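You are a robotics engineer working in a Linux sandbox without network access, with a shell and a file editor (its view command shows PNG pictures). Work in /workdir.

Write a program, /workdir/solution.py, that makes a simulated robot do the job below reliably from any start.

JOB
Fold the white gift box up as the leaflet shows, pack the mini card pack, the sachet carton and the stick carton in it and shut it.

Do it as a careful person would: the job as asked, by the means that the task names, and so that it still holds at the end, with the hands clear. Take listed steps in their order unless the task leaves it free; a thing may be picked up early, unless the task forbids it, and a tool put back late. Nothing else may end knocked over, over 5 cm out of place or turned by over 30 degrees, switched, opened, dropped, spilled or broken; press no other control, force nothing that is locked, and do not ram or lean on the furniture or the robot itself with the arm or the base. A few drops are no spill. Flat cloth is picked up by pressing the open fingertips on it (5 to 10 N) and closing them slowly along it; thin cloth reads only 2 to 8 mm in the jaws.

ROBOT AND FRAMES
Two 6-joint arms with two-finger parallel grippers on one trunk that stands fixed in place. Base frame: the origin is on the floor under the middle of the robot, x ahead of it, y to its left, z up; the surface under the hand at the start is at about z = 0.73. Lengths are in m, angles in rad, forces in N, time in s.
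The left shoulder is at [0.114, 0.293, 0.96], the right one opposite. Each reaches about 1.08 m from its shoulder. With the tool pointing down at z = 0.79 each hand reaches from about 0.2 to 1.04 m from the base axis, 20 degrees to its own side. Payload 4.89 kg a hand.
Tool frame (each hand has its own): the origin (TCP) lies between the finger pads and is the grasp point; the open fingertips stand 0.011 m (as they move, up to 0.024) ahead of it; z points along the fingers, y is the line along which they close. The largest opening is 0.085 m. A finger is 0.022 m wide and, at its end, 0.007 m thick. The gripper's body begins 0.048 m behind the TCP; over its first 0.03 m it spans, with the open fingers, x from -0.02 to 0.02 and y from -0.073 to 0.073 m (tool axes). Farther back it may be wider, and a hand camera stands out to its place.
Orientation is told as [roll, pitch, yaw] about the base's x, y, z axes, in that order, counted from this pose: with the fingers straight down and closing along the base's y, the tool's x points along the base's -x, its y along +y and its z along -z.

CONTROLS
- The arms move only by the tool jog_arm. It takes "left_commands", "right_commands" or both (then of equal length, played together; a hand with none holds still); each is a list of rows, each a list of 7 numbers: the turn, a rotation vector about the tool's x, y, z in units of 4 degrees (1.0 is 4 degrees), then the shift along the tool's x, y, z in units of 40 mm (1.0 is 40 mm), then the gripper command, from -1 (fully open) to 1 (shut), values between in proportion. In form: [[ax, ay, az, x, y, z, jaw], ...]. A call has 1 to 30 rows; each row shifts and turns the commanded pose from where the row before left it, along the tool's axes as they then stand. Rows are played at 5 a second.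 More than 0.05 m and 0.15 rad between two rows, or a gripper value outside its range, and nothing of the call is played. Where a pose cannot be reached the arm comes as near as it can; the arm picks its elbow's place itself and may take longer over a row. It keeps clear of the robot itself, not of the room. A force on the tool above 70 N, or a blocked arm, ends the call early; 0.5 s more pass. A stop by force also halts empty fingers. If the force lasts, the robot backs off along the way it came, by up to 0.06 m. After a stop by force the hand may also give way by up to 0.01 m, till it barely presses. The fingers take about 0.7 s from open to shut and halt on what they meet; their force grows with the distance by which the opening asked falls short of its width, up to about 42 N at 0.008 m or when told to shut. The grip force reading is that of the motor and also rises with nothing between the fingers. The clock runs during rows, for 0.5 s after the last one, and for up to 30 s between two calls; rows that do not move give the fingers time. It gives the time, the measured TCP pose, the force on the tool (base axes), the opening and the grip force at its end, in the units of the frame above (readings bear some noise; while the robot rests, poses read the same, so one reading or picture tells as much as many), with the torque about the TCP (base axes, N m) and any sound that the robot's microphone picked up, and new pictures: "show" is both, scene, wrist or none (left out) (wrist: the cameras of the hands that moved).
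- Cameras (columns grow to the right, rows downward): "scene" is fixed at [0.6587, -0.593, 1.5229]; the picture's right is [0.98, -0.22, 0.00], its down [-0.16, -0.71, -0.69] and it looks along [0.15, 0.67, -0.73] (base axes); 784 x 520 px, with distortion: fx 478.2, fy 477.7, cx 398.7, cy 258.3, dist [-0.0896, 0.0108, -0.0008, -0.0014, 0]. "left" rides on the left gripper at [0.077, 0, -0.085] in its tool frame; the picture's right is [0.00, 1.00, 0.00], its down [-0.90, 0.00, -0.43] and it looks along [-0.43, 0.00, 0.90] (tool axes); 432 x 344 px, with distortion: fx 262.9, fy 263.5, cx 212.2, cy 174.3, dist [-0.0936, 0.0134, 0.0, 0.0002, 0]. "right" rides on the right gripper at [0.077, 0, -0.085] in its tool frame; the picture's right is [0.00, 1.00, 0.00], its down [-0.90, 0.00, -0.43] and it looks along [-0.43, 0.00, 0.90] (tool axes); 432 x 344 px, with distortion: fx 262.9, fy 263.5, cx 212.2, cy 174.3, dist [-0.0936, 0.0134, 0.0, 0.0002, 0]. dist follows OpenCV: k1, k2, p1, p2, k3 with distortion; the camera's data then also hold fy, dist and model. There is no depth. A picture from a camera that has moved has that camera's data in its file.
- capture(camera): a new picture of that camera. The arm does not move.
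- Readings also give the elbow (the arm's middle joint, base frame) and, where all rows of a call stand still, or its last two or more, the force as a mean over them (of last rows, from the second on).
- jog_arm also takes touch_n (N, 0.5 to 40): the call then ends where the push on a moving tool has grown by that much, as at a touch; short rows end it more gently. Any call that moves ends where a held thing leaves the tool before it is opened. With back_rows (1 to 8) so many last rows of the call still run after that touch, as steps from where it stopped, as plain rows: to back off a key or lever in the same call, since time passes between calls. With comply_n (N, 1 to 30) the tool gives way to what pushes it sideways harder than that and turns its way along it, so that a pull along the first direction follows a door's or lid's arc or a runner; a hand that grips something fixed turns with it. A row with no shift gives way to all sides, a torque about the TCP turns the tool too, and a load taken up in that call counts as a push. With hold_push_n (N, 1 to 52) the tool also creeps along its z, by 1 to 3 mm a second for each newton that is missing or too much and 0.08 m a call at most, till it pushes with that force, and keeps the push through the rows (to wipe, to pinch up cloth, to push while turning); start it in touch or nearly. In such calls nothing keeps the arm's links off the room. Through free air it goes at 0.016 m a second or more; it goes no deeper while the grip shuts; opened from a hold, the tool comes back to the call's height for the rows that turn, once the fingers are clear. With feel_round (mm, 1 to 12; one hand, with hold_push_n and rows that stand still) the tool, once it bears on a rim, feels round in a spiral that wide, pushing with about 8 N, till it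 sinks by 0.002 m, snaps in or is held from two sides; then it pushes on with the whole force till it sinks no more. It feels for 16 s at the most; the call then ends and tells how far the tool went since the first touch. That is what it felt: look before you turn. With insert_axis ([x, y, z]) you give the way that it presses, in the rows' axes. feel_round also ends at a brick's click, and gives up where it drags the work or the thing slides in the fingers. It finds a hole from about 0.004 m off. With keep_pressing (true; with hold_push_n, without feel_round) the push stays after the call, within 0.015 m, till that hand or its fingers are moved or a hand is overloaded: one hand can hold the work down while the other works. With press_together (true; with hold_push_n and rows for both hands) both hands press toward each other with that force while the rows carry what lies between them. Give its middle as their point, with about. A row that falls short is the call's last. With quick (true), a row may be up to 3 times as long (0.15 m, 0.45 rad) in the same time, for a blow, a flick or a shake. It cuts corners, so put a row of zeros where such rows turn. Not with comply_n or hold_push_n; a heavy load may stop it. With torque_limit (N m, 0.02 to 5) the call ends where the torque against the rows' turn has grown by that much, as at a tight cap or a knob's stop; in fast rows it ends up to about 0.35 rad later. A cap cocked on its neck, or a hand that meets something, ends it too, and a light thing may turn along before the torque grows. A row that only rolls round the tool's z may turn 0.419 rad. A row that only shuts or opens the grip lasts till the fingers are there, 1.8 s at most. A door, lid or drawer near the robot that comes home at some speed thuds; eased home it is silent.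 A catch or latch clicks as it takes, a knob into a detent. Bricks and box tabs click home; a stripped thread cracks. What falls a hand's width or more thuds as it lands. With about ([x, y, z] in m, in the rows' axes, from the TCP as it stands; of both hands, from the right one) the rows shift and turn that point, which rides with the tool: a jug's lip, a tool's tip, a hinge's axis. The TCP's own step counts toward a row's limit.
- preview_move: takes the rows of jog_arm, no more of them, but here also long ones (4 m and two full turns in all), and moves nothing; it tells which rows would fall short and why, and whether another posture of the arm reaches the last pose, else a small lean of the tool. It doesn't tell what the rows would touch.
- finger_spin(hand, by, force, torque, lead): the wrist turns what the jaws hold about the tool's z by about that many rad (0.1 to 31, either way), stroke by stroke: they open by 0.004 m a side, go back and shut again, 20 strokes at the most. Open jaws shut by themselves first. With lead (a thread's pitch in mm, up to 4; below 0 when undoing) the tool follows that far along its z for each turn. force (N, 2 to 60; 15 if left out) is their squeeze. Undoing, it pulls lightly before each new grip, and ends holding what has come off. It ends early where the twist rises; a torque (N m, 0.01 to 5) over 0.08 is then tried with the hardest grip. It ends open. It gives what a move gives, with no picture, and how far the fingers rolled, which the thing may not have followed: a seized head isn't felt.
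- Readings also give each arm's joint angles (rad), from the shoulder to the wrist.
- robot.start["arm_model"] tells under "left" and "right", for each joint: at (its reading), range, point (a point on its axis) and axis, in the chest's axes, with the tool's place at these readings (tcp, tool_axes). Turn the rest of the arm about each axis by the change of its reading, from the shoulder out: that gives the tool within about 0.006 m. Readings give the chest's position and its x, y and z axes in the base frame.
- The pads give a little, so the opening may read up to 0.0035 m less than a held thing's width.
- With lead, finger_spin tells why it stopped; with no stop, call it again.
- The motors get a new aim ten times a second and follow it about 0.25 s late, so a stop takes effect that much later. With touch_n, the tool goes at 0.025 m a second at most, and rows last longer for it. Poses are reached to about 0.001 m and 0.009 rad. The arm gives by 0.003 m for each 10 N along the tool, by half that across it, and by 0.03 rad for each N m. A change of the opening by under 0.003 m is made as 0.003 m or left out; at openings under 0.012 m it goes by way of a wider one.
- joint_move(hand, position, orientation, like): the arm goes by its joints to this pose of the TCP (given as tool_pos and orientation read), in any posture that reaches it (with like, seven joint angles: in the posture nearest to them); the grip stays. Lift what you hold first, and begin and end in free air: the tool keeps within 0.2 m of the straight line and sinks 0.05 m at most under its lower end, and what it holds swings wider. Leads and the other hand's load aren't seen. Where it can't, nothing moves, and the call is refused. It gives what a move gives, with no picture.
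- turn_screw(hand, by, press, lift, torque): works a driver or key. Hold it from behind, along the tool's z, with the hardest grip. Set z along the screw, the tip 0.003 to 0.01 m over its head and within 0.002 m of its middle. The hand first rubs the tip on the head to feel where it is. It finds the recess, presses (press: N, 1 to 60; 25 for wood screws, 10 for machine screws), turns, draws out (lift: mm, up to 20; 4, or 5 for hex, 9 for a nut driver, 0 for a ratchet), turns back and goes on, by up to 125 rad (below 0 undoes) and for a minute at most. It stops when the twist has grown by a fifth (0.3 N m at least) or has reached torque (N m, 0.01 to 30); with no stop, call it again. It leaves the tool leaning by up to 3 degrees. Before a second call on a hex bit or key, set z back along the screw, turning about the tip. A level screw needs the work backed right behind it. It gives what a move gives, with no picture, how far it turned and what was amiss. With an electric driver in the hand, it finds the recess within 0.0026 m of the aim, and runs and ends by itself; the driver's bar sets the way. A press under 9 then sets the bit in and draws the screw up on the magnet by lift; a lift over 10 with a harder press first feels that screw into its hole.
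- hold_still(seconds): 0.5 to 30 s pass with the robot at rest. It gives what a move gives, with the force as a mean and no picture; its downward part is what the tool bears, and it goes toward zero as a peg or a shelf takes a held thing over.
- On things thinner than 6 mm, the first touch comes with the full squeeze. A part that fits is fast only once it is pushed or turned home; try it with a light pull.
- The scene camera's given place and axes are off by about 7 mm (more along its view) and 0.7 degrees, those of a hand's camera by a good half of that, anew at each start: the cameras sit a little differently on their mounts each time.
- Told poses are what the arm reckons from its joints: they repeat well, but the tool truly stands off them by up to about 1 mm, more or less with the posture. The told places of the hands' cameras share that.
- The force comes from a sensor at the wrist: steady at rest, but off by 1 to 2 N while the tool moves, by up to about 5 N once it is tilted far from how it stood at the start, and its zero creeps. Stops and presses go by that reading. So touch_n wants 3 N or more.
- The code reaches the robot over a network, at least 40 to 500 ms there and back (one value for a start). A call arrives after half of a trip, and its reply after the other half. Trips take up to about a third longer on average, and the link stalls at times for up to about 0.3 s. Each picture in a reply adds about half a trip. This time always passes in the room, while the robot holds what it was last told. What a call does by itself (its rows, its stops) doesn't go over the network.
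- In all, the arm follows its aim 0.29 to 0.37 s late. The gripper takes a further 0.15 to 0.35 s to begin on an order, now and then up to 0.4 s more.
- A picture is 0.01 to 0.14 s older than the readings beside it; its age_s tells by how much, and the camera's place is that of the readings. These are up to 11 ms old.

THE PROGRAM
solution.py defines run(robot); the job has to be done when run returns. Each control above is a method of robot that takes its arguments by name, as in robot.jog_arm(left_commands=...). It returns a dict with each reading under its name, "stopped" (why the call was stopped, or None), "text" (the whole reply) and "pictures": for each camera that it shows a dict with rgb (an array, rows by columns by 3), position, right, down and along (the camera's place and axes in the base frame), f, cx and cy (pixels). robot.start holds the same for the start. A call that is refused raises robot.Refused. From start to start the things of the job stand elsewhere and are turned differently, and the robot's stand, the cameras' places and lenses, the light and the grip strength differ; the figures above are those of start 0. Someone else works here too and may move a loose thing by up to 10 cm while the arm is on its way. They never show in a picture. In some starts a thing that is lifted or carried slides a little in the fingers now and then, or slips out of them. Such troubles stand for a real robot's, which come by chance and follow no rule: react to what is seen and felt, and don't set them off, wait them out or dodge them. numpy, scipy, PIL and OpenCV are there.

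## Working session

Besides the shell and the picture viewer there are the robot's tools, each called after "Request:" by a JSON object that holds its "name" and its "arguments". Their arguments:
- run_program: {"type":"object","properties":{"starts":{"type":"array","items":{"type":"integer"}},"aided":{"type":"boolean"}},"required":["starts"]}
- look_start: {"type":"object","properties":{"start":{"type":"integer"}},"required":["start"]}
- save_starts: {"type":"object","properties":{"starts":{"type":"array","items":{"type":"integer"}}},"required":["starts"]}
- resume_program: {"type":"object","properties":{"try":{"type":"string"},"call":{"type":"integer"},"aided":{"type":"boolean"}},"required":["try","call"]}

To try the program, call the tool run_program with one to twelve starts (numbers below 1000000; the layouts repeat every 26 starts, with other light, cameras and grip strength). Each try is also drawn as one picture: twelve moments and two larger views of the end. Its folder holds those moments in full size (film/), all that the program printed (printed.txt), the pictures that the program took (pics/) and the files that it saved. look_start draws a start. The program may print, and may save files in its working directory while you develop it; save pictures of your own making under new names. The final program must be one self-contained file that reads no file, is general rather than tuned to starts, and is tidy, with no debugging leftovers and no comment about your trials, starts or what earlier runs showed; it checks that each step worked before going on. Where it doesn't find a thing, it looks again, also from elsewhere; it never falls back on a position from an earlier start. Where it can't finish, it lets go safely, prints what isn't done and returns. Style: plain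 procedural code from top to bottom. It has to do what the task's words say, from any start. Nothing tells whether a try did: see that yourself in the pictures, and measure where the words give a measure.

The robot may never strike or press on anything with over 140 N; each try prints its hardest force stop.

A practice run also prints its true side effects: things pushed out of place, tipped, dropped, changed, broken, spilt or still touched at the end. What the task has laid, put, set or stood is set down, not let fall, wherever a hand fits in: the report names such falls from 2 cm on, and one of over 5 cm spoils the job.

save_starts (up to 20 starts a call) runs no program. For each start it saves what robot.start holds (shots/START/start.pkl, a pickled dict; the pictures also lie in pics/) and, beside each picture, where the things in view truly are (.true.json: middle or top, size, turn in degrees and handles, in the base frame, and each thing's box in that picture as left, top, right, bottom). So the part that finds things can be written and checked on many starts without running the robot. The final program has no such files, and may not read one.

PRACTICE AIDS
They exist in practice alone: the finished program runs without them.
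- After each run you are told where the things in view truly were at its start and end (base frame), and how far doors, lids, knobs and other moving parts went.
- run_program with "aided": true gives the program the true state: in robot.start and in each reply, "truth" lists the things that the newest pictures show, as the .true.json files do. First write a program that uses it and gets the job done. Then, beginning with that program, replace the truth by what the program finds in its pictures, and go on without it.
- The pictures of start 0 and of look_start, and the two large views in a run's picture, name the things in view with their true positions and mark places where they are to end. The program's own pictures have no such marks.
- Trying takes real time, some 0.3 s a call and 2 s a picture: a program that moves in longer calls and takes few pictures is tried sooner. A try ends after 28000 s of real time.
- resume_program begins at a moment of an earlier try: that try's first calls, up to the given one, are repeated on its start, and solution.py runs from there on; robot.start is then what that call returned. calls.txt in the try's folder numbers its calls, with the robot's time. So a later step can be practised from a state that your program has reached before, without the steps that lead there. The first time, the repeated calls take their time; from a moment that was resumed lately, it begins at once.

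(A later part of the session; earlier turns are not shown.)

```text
truly, at the start (base frame, m): white gift box middle [0.782, 0.043, 0.731], turned -157.0 degrees; mini card pack middle [0.863, 0.374, 0.742], turned 106.0 degrees; white gift box inside top [0.783, 0.042, 0.733], turned -157.0 degrees; sachet carton middle [0.786, 0.352, 0.742], turned 105.0 degrees; stick carton middle [0.928, 0.391, 0.742], turned 107.0 degrees; white gift box inner wall middle [0.714, 0.205, 0.731], turned to -0.0 degrees (shut 90.0, open 0.0); white gift box right side middle [0.662, -0.007, 0.731], turned to 0.0 degrees (shut 90.0, open 0.0); white gift box wall top middle [0.727, 0.175, 0.731], turned to -0.0 degrees (shut 90.0, open 0.0); white gift box right back ear middle [0.704, -0.107, 0.731], turned to 0.0 degrees (shut 90.0, open 0.0); white gift box right front ear middle [0.62, 0.092, 0.731], turned to -0.0 degrees (shut 90.0, open 0.0); white gift box front wall middle [0.739, 0.145, 0.731], turned to -0.0 degrees (shut 90.0, open 0.0); gift tray middle [0.852, 0.37, 0.736], turned 106.0 degrees; white gift box right lid wing middle [0.758, -0.205, 0.731], turned to 0.0 degrees (shut 90.0, open 0.0); white gift box back wall middle [0.826, -0.059, 0.731], turned to -0.0 degrees (shut 90.0, open 0.0); white gift box left front ear middle [0.861, 0.193, 0.731], turned to -0.0 degrees (shut 90.0, open 0.0)
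truly, at the end (base frame, m): white gift box middle [0.74, -0.032, 0.731], turned -180.0 degrees; mini card pack middle [0.783, -0.03, 0.741], turned 179.0 degrees; white gift box inside top [0.74, -0.034, 0.733], turned -180.0 degrees; sachet carton middle [0.693, -0.029, 0.741], turned 179.0 degrees; stick carton middle [0.735, -0.089, 0.741], turned 180.0 degrees; white gift box lid middle [0.74, -0.039, 0.79], turned to 92.1 degrees (shut 90.0, open 0.0); white gift box wall top middle [0.74, 0.047, 0.79], turned to 89.8 degrees (shut 90.0, open 0.0); white gift box left lid wing middle [0.835, -0.035, 0.767], turned to 95.0 degrees (shut 90.0, open 0.0); white gift box back wall middle [0.74, -0.115, 0.761], turned to 87.8 degrees (shut 90.0, open 0.0); white gift box lid flap middle [0.74, 0.038, 0.765], turned to 87.7 degrees (shut 90.0, open 0.0); white gift box left back ear middle [0.812, -0.11, 0.761], turned to 89.5 degrees (shut 90.0, open 0.0); white gift box left side middle [0.841, -0.032, 0.761], turned to 89.5 degrees (shut 90.0, open 0.0); white gift box inner wall middle [0.74, 0.043, 0.761], turned to 89.5 degrees (shut 90.0, open 0.0); white gift box right lid wing middle [0.644, -0.036, 0.767], turned to 94.7 degrees (shut 90.0, open 0.0); white gift box front wall middle [0.74, 0.05, 0.761], turned to 89.5 degrees (shut 90.0, open 0.0); white gift box right back ear middle [0.667, -0.11, 0.761], turned to 89.5 degrees (shut 90.0, open 0.0)
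truly, parts that move: white gift box inner wall turns from 90 (shut) to 0 (open) degrees: -0 at the start, -0 to 109.1 on the way, 89.5 at the end; white gift box right side turns from 90 (shut) to 0 (open) degrees: 0 at the start, 0 to 147.2 on the way, 89.5 at the end; white gift box wall top turns from 90 (shut) to 0 (open) degrees: -0 at the start, -0 to 97.6 on the way, 89.8 at the end; white gift box right back ear turns from 90 (shut) to 0 (open) degrees: 0 at the start, -28.7 to 157.5 on the way, 89.5 at the end; white gift box right front ear turns from 90 (shut) to 0 (open) degrees: -0 at the start, -28.7 to 155.9 on the way, 89.6 at the end; white gift box front wall turns from 90 (shut) to 0 (open) degrees: -0 at the start, -0 to 90.5 on the way, 89.5 at the end; white gift box right lid wing turns from 90 (shut) to 0 (open) degrees: 0 at the start, 0 to 160.7 on the way, 94.7 at the end; white gift box back wall turns from 90 (shut) to 0 (open) degrees: -0 at the start, -0.1 to 90.4 on the way, 87.8 at the end
The box is folded, packed and shut.

start 10409: the program ran to its end; ended at 833 s after 300 calls; force stops 0; side effects: none; picture: runs/107_start10409/film.png
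truly, at the start (base frame, m): white gift box middle [0.656, -0.39, 0.731], turned 139.0 degrees; mini card pack middle [0.929, -0.084, 0.742], turned 153.0 degrees; white gift box inside top [0.655, -0.392, 0.733], turned 139.0 degrees; sachet carton middle [0.893, -0.155, 0.742], turned 152.0 degrees; stick carton middle [0.96, -0.024, 0.742], turned 154.0 degrees; white gift box right back ear middle [0.487, -0.386, 0.731], turned to 0.0 degrees (shut 90.0, open 0.0); white gift box right lid wing middle [0.421, -0.477, 0.731], turned to 0.0 degrees (shut 90.0, open 0.0); white gift box right side middle [0.557, -0.305, 0.731], turned to 0.0 degrees (shut 90.0, open 0.0); white gift box back wall middle [0.583, -0.474, 0.731], turned to -0.0 degrees (shut 90.0, open 0.0); white gift box lid middle [0.513, -0.553, 0.731], turned to 0.0 degrees (shut 90.0, open 0.0); white gift box right front ear middle [0.628, -0.224, 0.731], turned to -0.0 degrees (shut 90.0, open 0.0); white gift box lid flap middle [0.447, -0.629, 0.731], turned to 0.0 degrees (shut 90.0, open 0.0); gift tray middle [0.924, -0.094, 0.736], turned 153.0 degrees; white gift box left back ear middle [0.683, -0.557, 0.731], turned to 0.0 degrees (shut 90.0, open 0.0); white gift box front wall middle [0.729, -0.307, 0.731], turned to -0.0 degrees (shut 90.0, open 0.0); white gift box left lid wing middle [0.601, -0.635, 0.731], turned to 0.0 degrees (shut 90.0, open 0.0)
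truly, at the end (base frame, m): white gift box middle [0.653, -0.322, 0.731], turned 135.0 degrees; mini card pack middle [0.688, -0.352, 0.741], turned 135.0 degrees; sachet carton middle [0.627, -0.289, 0.741], turned 134.0 degrees; stick carton middle [0.614, -0.361, 0.741], turned 134.0 degrees; white gift box lid middle [0.648, -0.327, 0.789], turned to 92.2 degrees (shut 90.0, open 0.0); white gift box wall top middle [0.709, -0.267, 0.79], turned to 89.3 degrees (shut 90.0, open 0.0); white gift box left side middle [0.724, -0.394, 0.761], turned to 89.4 degrees (shut 90.0, open 0.0); white gift box lid flap middle [0.703, -0.272, 0.765], turned to 87.6 degrees (shut 90.0, open 0.0); white gift box inner wall middle [0.706, -0.269, 0.761], turned to 90.0 degrees (shut 90.0, open 0.0); white gift box back wall middle [0.594, -0.38, 0.761], turned to 87.9 degrees (shut 90.0, open 0.0); white gift box front wall middle [0.711, -0.264, 0.761], turned to 89.5 degrees (shut 90.0, open 0.0); white gift box right lid wing middle [0.583, -0.256, 0.767], turned to 93.7 degrees (shut 90.0, open 0.0); white gift box right front ear middle [0.658, -0.215, 0.761], turned to 89.6 degrees (shut 90.0, open 0.0); white gift box right side middle [0.582, -0.249, 0.761], turned to 89.5 degrees (shut 90.0, open 0.0); gift tray middle [0.924, -0.094, 0.736], turned 153.0 degrees; box leaflet middle [0.938, -0.66, 0.863], turned -133.0 degrees
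truly, parts that move: white gift box right back ear turns from 90 (shut) to 0 (open) degrees: 0 at the start, -40.8 to 159.7 on the way, 90.5 at the end; white gift box right lid wing turns from 90 (shut) to 0 (open) degrees: 0 at the start, 0 to 159 on the way, 93.7 at the end; white gift box right side turns from 90 (shut) to 0 (open) degrees: 0 at the start, 0 to 150.1 on the way, 89.5 at the end; white gift box back wall turns from 90 (shut) to 0 (open) degrees: -0 at the start, -0.1 to 90.4 on the way, 87.9 at the end; white gift box lid turns from 90 (shut) to 0 (open) degrees: 0 at the start, -0.5 to 92.4 on the way, 92.2 at the end; white gift box right front ear turns from 90 (shut) to 0 (open) degrees: -0 at the start, -40.9 to 154.2 on the way, 89.6 at the end; white gift box lid flap turns from 90 (shut) to 0 (open) degrees: 0 at the start, 0 to 132.2 on the way, 87.6 at the end; white gift box left back ear turns from 90 (shut) to 0 (open) degrees: 0 at the start, -28.5 to 149.9 on the way, 89.5 at the end
The box is folded, packed and shut.

start 10423: the program ran to its end; ended at 891 s after 292 calls; force stops 0; side effects: none; picture: runs/107_start10423/film.png
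truly, at the start (base frame, m): white gift box middle [0.801, -0.004, 0.731], turned 156.0 degrees; mini card pack middle [0.818, 0.39, 0.742], turned 169.0 degrees; white gift box inside top [0.8, -0.005, 0.733], turned 156.0 degrees; sachet carton middle [0.802, 0.311, 0.742], turned 168.0 degrees; stick carton middle [0.831, 0.455, 0.742], turned 170.0 degrees; white gift box right back ear middle [0.638, -0.048, 0.731], turned to 0.0 degrees (shut 90.0, open 0.0); white gift box right lid wing middle [0.602, -0.155, 0.731], turned to 0.0 degrees (shut 90.0, open 0.0); white gift box back wall middle [0.755, -0.105, 0.731], turned to -0.0 degrees (shut 90.0, open 0.0); white gift box lid middle [0.712, -0.201, 0.731], turned to 0.0 degrees (shut 90.0, open 0.0); white gift box right side middle [0.682, 0.05, 0.731], turned to 0.0 degrees (shut 90.0, open 0.0); white gift box lid flap middle [0.67, -0.293, 0.731], turned to 0.0 degrees (shut 90.0, open 0.0); white gift box left lid wing middle [0.819, -0.253, 0.731], turned to 0.0 degrees (shut 90.0, open 0.0); white gift box left back ear middle [0.875, -0.156, 0.731], turned to 0.0 degrees (shut 90.0, open 0.0); gift tray middle [0.816, 0.378, 0.736], turned 169.0 degrees; white gift box left side middle [0.92, -0.058, 0.731], turned to 0.0 degrees (shut 90.0, open 0.0); white gift box right front ear middle [0.727, 0.148, 0.731], turned to -0.0 degrees (shut 90.0, open 0.0)
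truly, at the end (base frame, m): white gift box middle [0.689, -0.028, 0.731], turned -180.0 degrees; mini card pack middle [0.734, -0.026, 0.741], turned -180.0 degrees; white gift box inside top [0.689, -0.03, 0.733], turned -180.0 degrees; sachet carton middle [0.645, -0.024, 0.741], turned 180.0 degrees; stick carton middle [0.689, -0.084, 0.741], turned -180.0 degrees; white gift box lid middle [0.689, -0.035, 0.789], turned to 92.2 degrees (shut 90.0, open 0.0); white gift box wall top middle [0.689, 0.05, 0.789], turned to 90.7 degrees (shut 90.0, open 0.0); white gift box left lid wing middle [0.784, -0.032, 0.767], turned to 94.9 degrees (shut 90.0, open 0.0); white gift box left side middle [0.791, -0.028, 0.761], turned to 89.4 degrees (shut 90.0, open 0.0); white gift box lid flap middle [0.689, 0.042, 0.765], turned to 87.6 degrees (shut 90.0, open 0.0); white gift box left back ear middle [0.762, -0.107, 0.761], turned to 89.5 degrees (shut 90.0, open 0.0); white gift box inner wall middle [0.689, 0.046, 0.761], turned to 88.6 degrees (shut 90.0, open 0.0); white gift box front wall middle [0.689, 0.053, 0.761], turned to 89.5 degrees (shut 90.0, open 0.0); white gift box back wall middle [0.689, -0.111, 0.761], turned to 87.9 degrees (shut 90.0, open 0.0); white gift box right lid wing middle [0.595, -0.032, 0.767], turned to 96.3 degrees (shut 90.0, open 0.0); white gift box right back ear middle [0.617, -0.107, 0.761], turned to 89.5 degrees (shut 90.0, open 0.0)
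truly, parts that move: white gift box right back ear turns from 90 (shut) to 0 (open) degrees: 0 at the start, -43.7 to 154.2 on the way, 89.5 at the end; white gift box right lid wing turns from 90 (shut) to 0 (open) degrees: 0 at the start, 0 to 163 on the way, 96.3 at the end; white gift box back wall turns from 90 (shut) to 0 (open) degrees: -0 at the start, -0.1 to 90.4 on the way, 87.9 at the end; white gift box lid turns from 90 (shut) to 0 (open) degrees: 0 at the start, -0.5 to 92.5 on the way, 92.2 at the end; white gift box right side turns from 90 (shut) to 0 (open) degrees: 0 at the start, 0 to 150.9 on the way, 89.5 at the end; white gift box lid flap turns from 90 (shut) to 0 (open) degrees: 0 at the start, 0 to 134.8 on the way, 87.6 at the end; white gift box left lid wing turns from 90 (shut) to 0 (open) degrees: 0 at the start, 0 to 160.6 on the way, 94.9 at the end; white gift box left back ear turns from 90 (shut) to 0 (open) degrees: 0 at the start, -31.6 to 153.3 on the way, 89.5 at the end
The box is folded, packed and shut.

start 10425: the program ran to its end; ended at 802 s after 288 calls; force stops 0; side effects: none; picture: runs/107_start10425/film.png
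truly, at the start (base frame, m): white gift box middle [0.771, -0.003, 0.731], turned -176.0 degrees; mini card pack middle [0.832, 0.352, 0.742], turned 89.0 degrees; white gift box inside top [0.771, -0.005, 0.733], turned -176.0 degrees; sachet carton middle [0.752, 0.354, 0.742], turned 88.0 degrees; stick carton middle [0.899, 0.35, 0.742], turned 90.0 degrees; white gift box right back ear middle [0.647, -0.119, 0.731], turned to 0.0 degrees (shut 90.0, open 0.0); white gift box right lid wing middle [0.665, -0.23, 0.731], turned to 0.0 degrees (shut 90.0, open 0.0); white gift box right side middle [0.64, -0.012, 0.731], turned to 0.0 degrees (shut 90.0, open 0.0); white gift box back wall middle [0.778, -0.114, 0.731], turned to -0.0 degrees (shut 90.0, open 0.0); white gift box right front ear middle [0.634, 0.096, 0.731], turned to -0.0 degrees (shut 90.0, open 0.0); white gift box lid middle [0.784, -0.219, 0.731], turned to 0.0 degrees (shut 90.0, open 0.0); white gift box lid flap middle [0.791, -0.32, 0.731], turned to 0.0 degrees (shut 90.0, open 0.0)
truly, at the end (base frame, m): white gift box middle [0.69, -0.032, 0.731], turned -180.0 degrees; mini card pack middle [0.733, -0.027, 0.741], turned -180.0 degrees; white gift box inside top [0.69, -0.034, 0.733], turned -180.0 degrees; sachet carton middle [0.645, -0.028, 0.741], turned -179.0 degrees; stick carton middle [0.688, -0.087, 0.741], turned -180.0 degrees; white gift box lid middle [0.69, -0.039, 0.789], turned to 92.6 degrees (shut 90.0, open 0.0); white gift box wall top middle [0.689, 0.046, 0.79], turned to 89.2 degrees (shut 90.0, open 0.0); white gift box left lid wing middle [0.785, -0.035, 0.767], turned to 94.5 degrees (shut 90.0, open 0.0); white gift box left side middle [0.791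, -0.032, 0.761], turned to 89.5 degrees (shut 90.0, open 0.0); white gift box lid flap middle [0.689, 0.038, 0.764], turned to 87.3 degrees (shut 90.0, open 0.0); white gift box left back ear middle [0.762, -0.11, 0.761], turned to 89.5 degrees (shut 90.0, open 0.0); white gift box inner wall middle [0.689, 0.043, 0.761], turned to 90.1 degrees (shut 90.0, open 0.0); white gift box front wall middle [0.689, 0.05, 0.761], turned to 89.5 degrees (shut 90.0, open 0.0); white gift box back wall middle [0.69, -0.115, 0.761], turned to 87.9 degrees (shut 90.0, open 0.0); white gift box right lid wing middle [0.595, -0.036, 0.767], turned to 95.0 degrees (shut 90.0, open 0.0); white gift box right back ear middle [0.618, -0.111, 0.761], turned to 89.5 degrees (shut 90.0, open 0.0)
truly, parts that move: white gift box right back ear turns from 90 (shut) to 0 (open) degrees: 0 at the start, -34.6 to 156.7 on the way, 89.5 at the end; white gift box right lid wing turns from 90 (shut) to 0 (open) degrees: 0 at the start, 0 to 161.4 on the way, 95 at the end; white gift box right side turns from 90 (shut) to 0 (open) degrees: 0 at the start, 0 to 148.6 on the way, 89.5 at the end; white gift box back wall turns from 90 (shut) to 0 (open) degrees: -0 at the start, -0.1 to 90.4 on the way, 87.9 at the end; white gift box right front ear turns from 90 (shut) to 0 (open) degrees: -0 at the start, -34.7 to 156.3 on the way, 89.6 at the end; white gift box lid turns from 90 (shut) to 0 (open) degrees: 0 at the start, -0.5 to 92.6 on the way, 92.6 at the end; white gift box lid flap turns from 90 (shut) to 0 (open) degrees: 0 at the start, 0 to 134.4 on the way, 87.3 at the end; white gift box left lid wing turns from 90 (shut) to 0 (open) degrees: 0 at the start, 0 to 160.5 on the way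, 94.5 at the end
The box is folded, packed and shut.
```

```bash
cd /workdir && for d in runs/107_*; do echo "$d: $(tr '\n' '|' < $d/printed.txt)"; done; ls runs/107_start10400 runs/107_start10400/film; cat dev/mont.py
```

```text
runs/107_start10400: The box is folded, packed and shut.|
runs/107_start10401: The box is folded, packed and shut.|
runs/107_start10402: The box is folded, packed and shut.|
runs/107_start10403: The box is folded, packed and shut.|
runs/107_start10404: The box is folded, packed and shut.|
runs/107_start10405: The box is folded, packed and shut.|
runs/107_start10406: The box is folded, packed and shut.|
runs/107_start10407: The box is folded, packed and shut.|
runs/107_start10408: The box is folded, packed and shut.|
runs/107_start10409: The box is folded, packed and shut.|
runs/107_start10423: The box is folded, packed and shut.|
runs/107_start10425: The box is folded, packed and shut.|
runs/107_start10400:
calls.txt
film
film.png
pics
printed.txt
solution.py

runs/107_start10400/film:
00_0s.png
01_39s.png
02_73s.png
03_120s.png
04_176s.png
05_257s.png
06_324s.png
07_454s.png
08_624s.png
09_701s.png
10_784s.png
11_892s.png
import sys,cv2,numpy as np
def mont(files,cols,w,out):
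    ims=[]
    for f in files:
        im=cv2.imread(f) if isinstance(f,str) else f
        h=int(im.shape[0]*w/im.shape[1]); im=cv2.resize(im,(w,h),interpolation=cv2.INTER_AREA if w<im.shape[1] else cv2.INTER_CUBIC)
        if isinstance(f,str): cv2.putText(im,'/'.join(f.split('/')[-3:]),(3,12),0,0.4,(0,255,255),1)
        ims.append(im)
    H=max(i.shape[0] for i in ims)
    ims=[np.pad(i,((0,H-i.shape[0]),(0,0),(0,0))) for i in ims]
    while len(ims)%cols: ims.append(np.zeros_like(ims[0]))
    cv2.imwrite(out,np.vstack([np.hstack(ims[i:i+cols]) for i in range(0,len(ims),cols)]))
if __name__=='__main__':
    mont(sys.argv[4:],int(sys.argv[2]),int(sys.argv[3]),sys.argv[1])
```

View /workdir/runs/107_start10402/film.png

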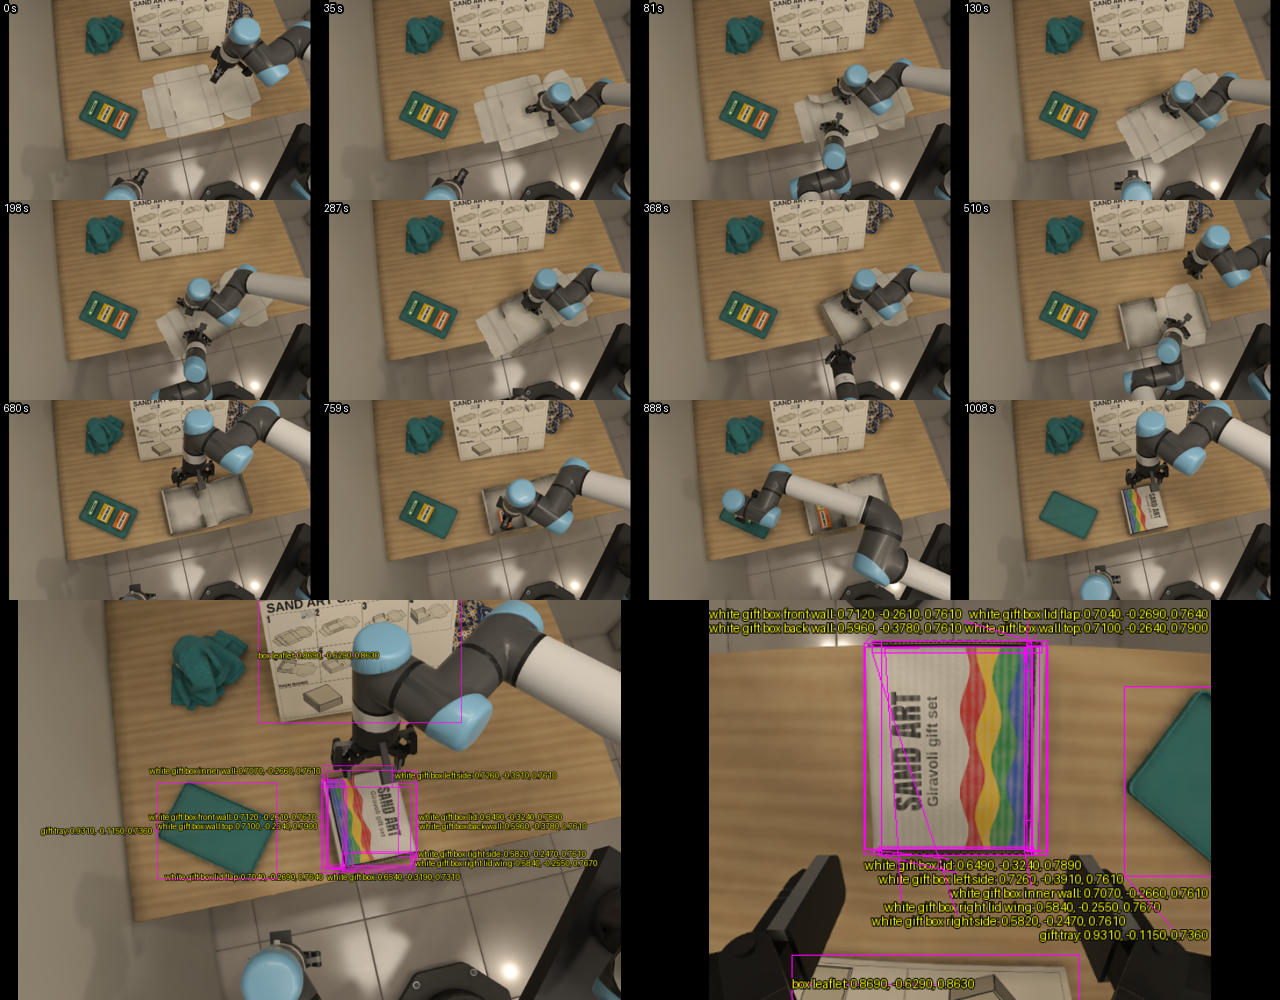

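Request:
{"name": "run_program", "arguments": {"starts": [10410,10411,10412,10413,10414,10415,10416,10417,10418,10419,10420,10422]}}

```text
start 10410: the program ran to its end; ended at 904 s after 296 calls; force stops 0; side effects: none; picture: runs/108_start10410/film.png
truly, at the start (base frame, m): white gift box middle [0.779, 0.053, 0.731], turned 165.0 degrees; mini card pack middle [0.906, 0.329, 0.742], turned 78.0 degrees; white gift box inside top [0.779, 0.051, 0.733], turned 165.0 degrees; sachet carton middle [0.828, 0.345, 0.742], turned 77.0 degrees; stick carton middle [0.972, 0.315, 0.742], turned 79.0 degrees; white gift box right lid wing middle [0.606, -0.127, 0.731], turned to 0.0 degrees (shut 90.0, open 0.0); white gift box right back ear middle [0.625, -0.016, 0.731], turned to 0.0 degrees (shut 90.0, open 0.0); white gift box lid middle [0.722, -0.156, 0.731], turned to 0.0 degrees (shut 90.0, open 0.0); white gift box lid flap middle [0.695, -0.253, 0.731], turned to 0.0 degrees (shut 90.0, open 0.0); white gift box back wall middle [0.75, -0.054, 0.731], turned to -0.0 degrees (shut 90.0, open 0.0); white gift box right front ear middle [0.682, 0.191, 0.731], turned to -0.0 degrees (shut 90.0, open 0.0); white gift box right side middle [0.653, 0.087, 0.731], turned to -0.0 degrees (shut 90.0, open 0.0); white gift box left lid wing middle [0.836, -0.191, 0.731], turned to 0.0 degrees (shut 90.0, open 0.0); white gift box inner wall middle [0.826, 0.221, 0.731], turned to -0.0 degrees (shut 90.0, open 0.0)
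truly, at the end (base frame, m): white gift box middle [0.739, -0.035, 0.731], turned -180.0 degrees; mini card pack middle [0.782, -0.029, 0.741], turned 0.0 degrees; white gift box inside top [0.739, -0.037, 0.733], turned -180.0 degrees; sachet carton middle [0.695, -0.03, 0.741], turned 0.0 degrees; stick carton middle [0.737, -0.088, 0.741], turned 0.0 degrees; white gift box lid middle [0.739, -0.042, 0.789], turned to 92.7 degrees (shut 90.0, open 0.0); white gift box wall top middle [0.739, 0.043, 0.79], turned to 89.5 degrees (shut 90.0, open 0.0); white gift box left lid wing middle [0.834, -0.039, 0.766], turned to 94.6 degrees (shut 90.0, open 0.0); white gift box back wall middle [0.739, -0.118, 0.761], turned to 87.9 degrees (shut 90.0, open 0.0); white gift box lid flap middle [0.739, 0.035, 0.763], turned to 87.1 degrees (shut 90.0, open 0.0); white gift box left back ear middle [0.812, -0.113, 0.761], turned to 89.5 degrees (shut 90.0, open 0.0); white gift box left side middle [0.841, -0.035, 0.761], turned to 89.5 degrees (shut 90.0, open 0.0); white gift box inner wall middle [0.739, 0.04, 0.761], turned to 89.8 degrees (shut 90.0, open 0.0); white gift box front wall middle [0.739, 0.047, 0.761], turned to 89.5 degrees (shut 90.0, open 0.0); white gift box right lid wing middle [0.645, -0.039, 0.766], turned to 96.4 degrees (shut 90.0, open 0.0); white gift box right back ear middle [0.667, -0.114, 0.761], turned to 89.5 degrees (shut 90.0, open 0.0)
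truly, parts that move: white gift box right lid wing turns from 90 (shut) to 0 (open) degrees: 0 at the start, 0 to 163.2 on the way, 96.4 at the end; white gift box right back ear turns from 90 (shut) to 0 (open) degrees: 0 at the start, -32.2 to 155.5 on the way, 89.5 at the end; white gift box lid turns from 90 (shut) to 0 (open) degrees: 0 at the start, -0.5 to 92.7 on the way, 92.7 at the end; white gift box lid flap turns from 90 (shut) to 0 (open) degrees: 0 at the start, 0 to 134.7 on the way, 87.1 at the end; white gift box back wall turns from 90 (shut) to 0 (open) degrees: -0 at the start, -0.1 to 90.4 on the way, 87.9 at the end; white gift box right front ear turns from 90 (shut) to 0 (open) degrees: -0 at the start, -32.3 to 155.1 on the way, 89.6 at the end; white gift box right side turns from 90 (shut) to 0 (open) degrees: -0 at the start, -0 to 148 on the way, 89.5 at the end; white gift box left lid wing turns from 90 (shut) to 0 (open) degrees: 0 at the start, 0 to 160.4 on the way, 94.6 at the end
The box is folded, packed and shut.

start 10411: the program ran to its end; ended at 838 s after 305 calls; force stops 0; side effects: none; picture: runs/108_start10411/film.png
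truly, at the start (base frame, m): white gift box middle [0.754, 0.051, 0.731], turned -166.0 degrees; mini card pack middle [0.754, 0.411, 0.742], turned -29.0 degrees; white gift box inside top [0.754, 0.05, 0.733], turned -166.0 degrees; sachet carton middle [0.793, 0.481, 0.742], turned -30.0 degrees; stick carton middle [0.722, 0.352, 0.742], turned -28.0 degrees; white gift box right side middle [0.627, 0.02, 0.731], turned to 0.0 degrees (shut 90.0, open 0.0); white gift box right back ear middle [0.653, -0.085, 0.731], turned to 0.0 degrees (shut 90.0, open 0.0); gift tray middle [0.76, 0.421, 0.736], turned -29.0 degrees; white gift box right front ear middle [0.601, 0.124, 0.731], turned to -0.0 degrees (shut 90.0, open 0.0); white gift box right lid wing middle [0.691, -0.191, 0.731], turned to 0.0 degrees (shut 90.0, open 0.0); white gift box back wall middle [0.781, -0.056, 0.731], turned to -0.0 degrees (shut 90.0, open 0.0); white gift box inner wall middle [0.711, 0.221, 0.731], turned to -0.0 degrees (shut 90.0, open 0.0); white gift box wall top middle [0.719, 0.19, 0.731], turned to -0.0 degrees (shut 90.0, open 0.0); white gift box front wall middle [0.727, 0.159, 0.731], turned to -0.0 degrees (shut 90.0, open 0.0); white gift box lid middle [0.806, -0.159, 0.731], turned to 0.0 degrees (shut 90.0, open 0.0); white gift box left front ear middle [0.854, 0.187, 0.731], turned to -0.0 degrees (shut 90.0, open 0.0)
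truly, at the end (base frame, m): white gift box middle [0.691, -0.032, 0.731], turned 180.0 degrees; mini card pack middle [0.735, -0.028, 0.741], turned -1.0 degrees; white gift box inside top [0.691, -0.034, 0.733], turned 180.0 degrees; sachet carton middle [0.649, -0.027, 0.741], turned 0.0 degrees; stick carton middle [0.69, -0.086, 0.741], turned 0.0 degrees; white gift box lid middle [0.691, -0.039, 0.789], turned to 92.3 degrees (shut 90.0, open 0.0); white gift box wall top middle [0.692, 0.046, 0.789], turned to 92.7 degrees (shut 90.0, open 0.0); white gift box left lid wing middle [0.786, -0.036, 0.767], turned to 94.3 degrees (shut 90.0, open 0.0); white gift box left side middle [0.793, -0.033, 0.761], turned to 89.6 degrees (shut 90.0, open 0.0); white gift box lid flap middle [0.691, 0.038, 0.765], turned to 87.6 degrees (shut 90.0, open 0.0); white gift box left back ear middle [0.763, -0.111, 0.761], turned to 89.5 degrees (shut 90.0, open 0.0); white gift box inner wall middle [0.692, 0.043, 0.761], turned to 86.6 degrees (shut 90.0, open 0.0); white gift box front wall middle [0.692, 0.05, 0.761], turned to 89.5 degrees (shut 90.0, open 0.0); white gift box back wall middle [0.691, -0.115, 0.761], turned to 87.8 degrees (shut 90.0, open 0.0); white gift box right lid wing middle [0.595, -0.035, 0.767], turned to 93.6 degrees (shut 90.0, open 0.0); white gift box right front ear middle [0.619, 0.047, 0.761], turned to 89.6 degrees (shut 90.0, open 0.0)
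truly, parts that move: white gift box right side turns from 90 (shut) to 0 (open) degrees: 0 at the start, 0 to 149 on the way, 89.7 at the end; white gift box right back ear turns from 90 (shut) to 0 (open) degrees: 0 at the start, -36.4 to 159.3 on the way, 89.6 at the end; white gift box right front ear turns from 90 (shut) to 0 (open) degrees: -0 at the start, -36.5 to 156.1 on the way, 89.6 at the end; white gift box right lid wing turns from 90 (shut) to 0 (open) degrees: 0 at the start, 0 to 159 on the way, 93.6 at the end; white gift box back wall turns from 90 (shut) to 0 (open) degrees: -0 at the start, -0.1 to 90.5 on the way, 87.8 at the end; white gift box inner wall turns from 90 (shut) to 0 (open) degrees: -0 at the start, -0 to 109.3 on the way, 86.6 at the end; white gift box wall top turns from 90 (shut) to 0 (open) degrees: -0 at the start, -0 to 97.1 on the way, 92.7 at the end; white gift box front wall turns from 90 (shut) to 0 (open) degrees: -0 at the start, -0 to 90.5 on the way, 89.5 at the end
Trouble: the sachet carton is not in the fingers
The box is folded, packed and shut.

start 10412: the program ran to its end; ended at 852 s after 308 calls; force stops 0; side effects: none; picture: runs/108_start10412/film.png
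truly, at the start (base frame, m): white gift box middle [0.806, 0.021, 0.731], turned 167.0 degrees; mini card pack middle [0.891, 0.336, 0.742], turned 94.0 degrees; white gift box inside top [0.806, 0.019, 0.733], turned 167.0 degrees; sachet carton middle [0.812, 0.33, 0.742], turned 93.0 degrees; stick carton middle [0.958, 0.341, 0.742], turned 95.0 degrees; white gift box right lid wing middle [0.642, -0.167, 0.731], turned to 0.0 degrees (shut 90.0, open 0.0); white gift box right back ear middle [0.656, -0.055, 0.731], turned to 0.0 degrees (shut 90.0, open 0.0); white gift box right side middle [0.679, 0.05, 0.731], turned to 0.0 degrees (shut 90.0, open 0.0); white gift box lid middle [0.759, -0.19, 0.731], turned to 0.0 degrees (shut 90.0, open 0.0); white gift box back wall middle [0.782, -0.087, 0.731], turned to -0.0 degrees (shut 90.0, open 0.0); white gift box right front ear middle [0.703, 0.155, 0.731], turned to -0.0 degrees (shut 90.0, open 0.0); gift tray middle [0.879, 0.336, 0.736], turned 94.0 degrees; white gift box lid flap middle [0.737, -0.288, 0.731], turned to 0.0 degrees (shut 90.0, open 0.0); white gift box inner wall middle [0.845, 0.192, 0.731], turned to -0.0 degrees (shut 90.0, open 0.0); white gift box wall top middle [0.838, 0.161, 0.731], turned to -0.0 degrees (shut 90.0, open 0.0); white gift box front wall middle [0.831, 0.129, 0.731], turned to -0.0 degrees (shut 90.0, open 0.0)
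truly, at the end (base frame, m): white gift box middle [0.691, -0.035, 0.731], turned -180.0 degrees; mini card pack middle [0.736, -0.03, 0.741], turned 180.0 degrees; white gift box inside top [0.691, -0.036, 0.733], turned -180.0 degrees; sachet carton middle [0.649, -0.03, 0.741], turned 180.0 degrees; stick carton middle [0.692, -0.089, 0.741], turned 180.0 degrees; white gift box lid middle [0.691, -0.042, 0.789], turned to 92.7 degrees (shut 90.0, open 0.0); white gift box wall top middle [0.69, 0.044, 0.79], turned to 90.5 degrees (shut 90.0, open 0.0); white gift box left side middle [0.792, -0.035, 0.761], turned to 89.5 degrees (shut 90.0, open 0.0); white gift box lid flap middle [0.69, 0.036, 0.763], turned to 87.1 degrees (shut 90.0, open 0.0); white gift box left back ear middle [0.763, -0.113, 0.761], turned to 89.5 degrees (shut 90.0, open 0.0); white gift box inner wall middle [0.69, 0.04, 0.761], turned to 88.8 degrees (shut 90.0, open 0.0); white gift box front wall middle [0.69, 0.047, 0.761], turned to 89.5 degrees (shut 90.0, open 0.0); white gift box back wall middle [0.691, -0.117, 0.761], turned to 87.9 degrees (shut 90.0, open 0.0); white gift box right lid wing middle [0.595, -0.039, 0.766], turned to 93.5 degrees (shut 90.0, open 0.0); white gift box right front ear middle [0.618, 0.044, 0.761], turned to 89.6 degrees (shut 90.0, open 0.0); white gift box right back ear middle [0.618, -0.113, 0.761], turned to 89.5 degrees (shut 90.0, open 0.0)
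truly, parts that move: white gift box right lid wing turns from 90 (shut) to 0 (open) degrees: 0 at the start, 0 to 158.7 on the way, 93.5 at the end; white gift box right back ear turns from 90 (shut) to 0 (open) degrees: 0 at the start, -36.6 to 155.2 on the way, 89.5 at the end; white gift box right side turns from 90 (shut) to 0 (open) degrees: 0 at the start, 0 to 149.1 on the way, 89.5 at the end; white gift box lid turns from 90 (shut) to 0 (open) degrees: 0 at the start, -0.6 to 92.7 on the way, 92.7 at the end; white gift box back wall turns from 90 (shut) to 0 (open) degrees: -0 at the start, -0.1 to 90.4 on the way, 87.9 at the end; white gift box right front ear turns from 90 (shut) to 0 (open) degrees: -0 at the start, -36.6 to 155 on the way, 89.6 at the end; white gift box lid flap turns from 90 (shut) to 0 (open) degrees: 0 at the start, 0 to 135.7 on the way, 87.1 at the end; white gift box inner wall turns from 90 (shut) to 0 (open) degrees: -0 at the start, -0 to 109 on the way, 88.8 at the end
Trouble: the sachet carton is not in the fingers
The box is folded, packed and shut.

start 10413: the program ran to its end; ended at 1274 s after 457 calls; force stops 0; side effects: none; picture: runs/108_start10413/film.png
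truly, at the start (base frame, m): white gift box middle [0.786, 0.074, 0.731], turned 170.0 degrees; mini card pack middle [0.856, 0.401, 0.742], turned 92.0 degrees; white gift box inside top [0.785, 0.072, 0.733], turned 170.0 degrees; sachet carton middle [0.776, 0.398, 0.742], turned 91.0 degrees; stick carton middle [0.923, 0.404, 0.742], turned 93.0 degrees; white gift box right lid wing middle [0.632, -0.123, 0.731], turned to 0.0 degrees (shut 90.0, open 0.0); white gift box right back ear middle [0.639, -0.01, 0.731], turned to 0.0 degrees (shut 90.0, open 0.0); white gift box lid middle [0.75, -0.139, 0.731], turned to 0.0 degrees (shut 90.0, open 0.0); white gift box back wall middle [0.767, -0.035, 0.731], turned to -0.0 degrees (shut 90.0, open 0.0); white gift box right side middle [0.657, 0.096, 0.731], turned to 0.0 degrees (shut 90.0, open 0.0); white gift box lid flap middle [0.733, -0.239, 0.731], turned to 0.0 degrees (shut 90.0, open 0.0); white gift box left lid wing middle [0.867, -0.162, 0.731], turned to 0.0 degrees (shut 90.0, open 0.0); white gift box left back ear middle [0.897, -0.054, 0.731], turned to 0.0 degrees (shut 90.0, open 0.0); white gift box right front ear middle [0.675, 0.202, 0.731], turned to -0.0 degrees (shut 90.0, open 0.0); white gift box front wall middle [0.804, 0.183, 0.731], turned to -0.0 degrees (shut 90.0, open 0.0); white gift box left side middle [0.915, 0.053, 0.731], turned to 0.0 degrees (shut 90.0, open 0.0)
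truly, at the end (base frame, m): white gift box middle [0.739, -0.033, 0.731], turned 180.0 degrees; mini card pack middle [0.78, -0.03, 0.741], turned 180.0 degrees; white gift box inside top [0.739, -0.035, 0.733], turned 180.0 degrees; sachet carton middle [0.695, -0.031, 0.741], turned 179.0 degrees; stick carton middle [0.741, -0.09, 0.741], turned -180.0 degrees; white gift box lid middle [0.739, -0.041, 0.789], turned to 92.4 degrees (shut 90.0, open 0.0); white gift box wall top middle [0.739, 0.045, 0.789], turned to 91.3 degrees (shut 90.0, open 0.0); white gift box left lid wing middle [0.834, -0.037, 0.767], turned to 94.4 degrees (shut 90.0, open 0.0); white gift box back wall middle [0.739, -0.116, 0.761], turned to 87.9 degrees (shut 90.0, open 0.0); white gift box lid flap middle [0.739, 0.037, 0.764], turned to 87.4 degrees (shut 90.0, open 0.0); white gift box left back ear middle [0.811, -0.112, 0.761], turned to 89.5 degrees (shut 90.0, open 0.0); white gift box left side middle [0.841, -0.034, 0.761], turned to 89.4 degrees (shut 90.0, open 0.0); white gift box inner wall middle [0.739, 0.041, 0.761], turned to 88.0 degrees (shut 90.0, open 0.0); white gift box front wall middle [0.739, 0.048, 0.761], turned to 89.5 degrees (shut 90.0, open 0.0); white gift box right lid wing middle [0.644, -0.037, 0.767], turned to 93.9 degrees (shut 90.0, open 0.0); white gift box right back ear middle [0.667, -0.112, 0.761], turned to 89.9 degrees (shut 90.0, open 0.0)
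truly, parts that move: white gift box right lid wing turns from 90 (shut) to 0 (open) degrees: 0 at the start, 0 to 159.1 on the way, 93.9 at the end; white gift box right back ear turns from 90 (shut) to 0 (open) degrees: 0 at the start, -27.9 to 158.8 on the way, 89.9 at the end; white gift box lid turns from 90 (shut) to 0 (open) degrees: 0 at the start, -0.5 to 92.8 on the way, 92.4 at the end; white gift box back wall turns from 90 (shut) to 0 (open) degrees: -0 at the start, -0.1 to 90.4 on the way, 87.9 at the end; white gift box right side turns from 90 (shut) to 0 (open) degrees: 0 at the start, 0 to 147 on the way, 89.5 at the end; white gift box lid flap turns from 90 (shut) to 0 (open) degrees: 0 at the start, 0 to 133.6 on the way, 87.4 at the end; white gift box left lid wing turns from 90 (shut) to 0 (open) degrees: 0 at the start, 0 to 160 on the way, 94.4 at the end; white gift box left back ear turns from 90 (shut) to 0 (open) degrees: 0 at the start, -27.4 to 152 on the way, 89.5 at the end
Trouble: the mini card pack is not in the fingers
Trouble: the sachet carton is not in the fingers
Trouble: the mini card pack is not in the fingers
Trouble: the sachet carton is not in the fingers
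Trouble: the mini card pack is not in the fingers
Trouble: the sachet carton is not in the fingers
Trouble: the mini card pack is not in the fingers
Trouble: the sachet carton is not in the fingers
The box is folded, packed and shut.

start 10414: the program ran to its end; ended at 911 s after 292 calls; force stops 0; side effects: none; picture: runs/108_start10414/film.png
truly, at the start (base frame, m): white gift box middle [0.734, 0.149, 0.731], turned -169.0 degrees; mini card pack middle [0.688, 0.512, 0.742], turned -163.0 degrees; white gift box inside top [0.735, 0.148, 0.733], turned -169.0 degrees; sachet carton middle [0.711, 0.435, 0.742], turned -164.0 degrees; stick carton middle [0.669, 0.576, 0.742], turned -162.0 degrees; gift tray middle [0.692, 0.5, 0.736], turned -163.0 degrees; white gift box right side middle [0.606, 0.124, 0.731], turned to 0.0 degrees (shut 90.0, open 0.0); white gift box right back ear middle [0.628, 0.018, 0.731], turned to 0.0 degrees (shut 90.0, open 0.0); white gift box right front ear middle [0.585, 0.229, 0.731], turned to -0.0 degrees (shut 90.0, open 0.0); white gift box right lid wing middle [0.66, -0.089, 0.731], turned to 0.0 degrees (shut 90.0, open 0.0); white gift box inner wall middle [0.7, 0.321, 0.731], turned to -0.0 degrees (shut 90.0, open 0.0); white gift box wall top middle [0.706, 0.29, 0.731], turned to -0.0 degrees (shut 90.0, open 0.0); white gift box back wall middle [0.756, 0.041, 0.731], turned to -0.0 degrees (shut 90.0, open 0.0); white gift box front wall middle [0.713, 0.258, 0.731], turned to -0.0 degrees (shut 90.0, open 0.0); white gift box lid middle [0.777, -0.063, 0.731], turned to 0.0 degrees (shut 90.0, open 0.0); white gift box left front ear middle [0.841, 0.281, 0.731], turned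 to -0.0 degrees (shut 90.0, open 0.0)
truly, at the end (base frame, m): white gift box middle [0.691, -0.034, 0.731], turned 180.0 degrees; mini card pack middle [0.735, -0.029, 0.741], turned 180.0 degrees; white gift box inside top [0.691, -0.036, 0.733], turned 180.0 degrees; sachet carton middle [0.648, -0.029, 0.741], turned -180.0 degrees; stick carton middle [0.69, -0.088, 0.741], turned 179.0 degrees; white gift box lid middle [0.691, -0.041, 0.788], turned to 92.9 degrees (shut 90.0, open 0.0); white gift box wall top middle [0.691, 0.045, 0.79], turned to 89.6 degrees (shut 90.0, open 0.0); white gift box left lid wing middle [0.786, -0.038, 0.766], turned to 95.4 degrees (shut 90.0, open 0.0); white gift box left side middle [0.792, -0.035, 0.761], turned to 89.5 degrees (shut 90.0, open 0.0); white gift box lid flap middle [0.691, 0.036, 0.763], turned to 86.9 degrees (shut 90.0, open 0.0); white gift box left back ear middle [0.763, -0.113, 0.761], turned to 90.0 degrees (shut 90.0, open 0.0); white gift box inner wall middle [0.691, 0.041, 0.761], turned to 89.7 degrees (shut 90.0, open 0.0); white gift box front wall middle [0.691, 0.048, 0.761], turned to 89.5 degrees (shut 90.0, open 0.0); white gift box back wall middle [0.69, -0.117, 0.761], turned to 87.9 degrees (shut 90.0, open 0.0); white gift box right lid wing middle [0.595, -0.037, 0.766], turned to 94.5 degrees (shut 90.0, open 0.0); white gift box right back ear middle [0.618, -0.112, 0.761], turned to 90.1 degrees (shut 90.0, open 0.0)
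truly, parts that move: white gift box right side turns from 90 (shut) to 0 (open) degrees: 0 at the start, 0 to 151.3 on the way, 89.5 at the end; white gift box right back ear turns from 90 (shut) to 0 (open) degrees: 0 at the start, -45.4 to 157.3 on the way, 90.1 at the end; white gift box right front ear turns from 90 (shut) to 0 (open) degrees: -0 at the start, -45.4 to 153 on the way, 89.6 at the end; white gift box right lid wing turns from 90 (shut) to 0 (open) degrees: 0 at the start, 0 to 160.1 on the way, 94.5 at the end; white gift box inner wall turns from 90 (shut) to 0 (open) degrees: -0 at the start, -0 to 109 on the way, 89.7 at the end; white gift box wall top turns from 90 (shut) to 0 (open) degrees: -0 at the start, -0 to 97.2 on the way, 89.6 at the end; white gift box back wall turns from 90 (shut) to 0 (open) degrees: -0 at the start, -0.1 to 90.5 on the way, 87.9 at the end; white gift box front wall turns from 90 (shut) to 0 (open) degrees: -0 at the start, -0 to 90.4 on the way, 89.5 at the end
The box is folded, packed and shut.

start 10415: the program ran to its end; ended at 834 s after 315 calls; force stops 0; side effects: none; picture: runs/108_start10415/film.png
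truly, at the start (base frame, m): white gift box middle [0.769, 0.062, 0.731], turned 168.0 degrees; mini card pack middle [0.879, 0.327, 0.742], turned -105.0 degrees; white gift box inside top [0.768, 0.06, 0.733], turned 168.0 degrees; sachet carton middle [0.956, 0.305, 0.742], turned -106.0 degrees; stick carton middle [0.815, 0.344, 0.742], turned -104.0 degrees; white gift box right lid wing middle [0.607, -0.129, 0.731], turned to 0.0 degrees (shut 90.0, open 0.0); white gift box right back ear middle [0.619, -0.017, 0.731], turned to 0.0 degrees (shut 90.0, open 0.0); white gift box lid middle [0.725, -0.15, 0.731], turned to 0.0 degrees (shut 90.0, open 0.0); white gift box back wall middle [0.746, -0.047, 0.731], turned to -0.0 degrees (shut 90.0, open 0.0); white gift box lid flap middle [0.704, -0.249, 0.731], turned to 0.0 degrees (shut 90.0, open 0.0); white gift box right side middle [0.641, 0.088, 0.731], turned to 0.0 degrees (shut 90.0, open 0.0); white gift box right front ear middle [0.663, 0.194, 0.731], turned to -0.0 degrees (shut 90.0, open 0.0); white gift box left lid wing middle [0.841, -0.177, 0.731], turned to 0.0 degrees (shut 90.0, open 0.0); white gift box left back ear middle [0.874, -0.07, 0.731], turned to 0.0 degrees (shut 90.0, open 0.0)
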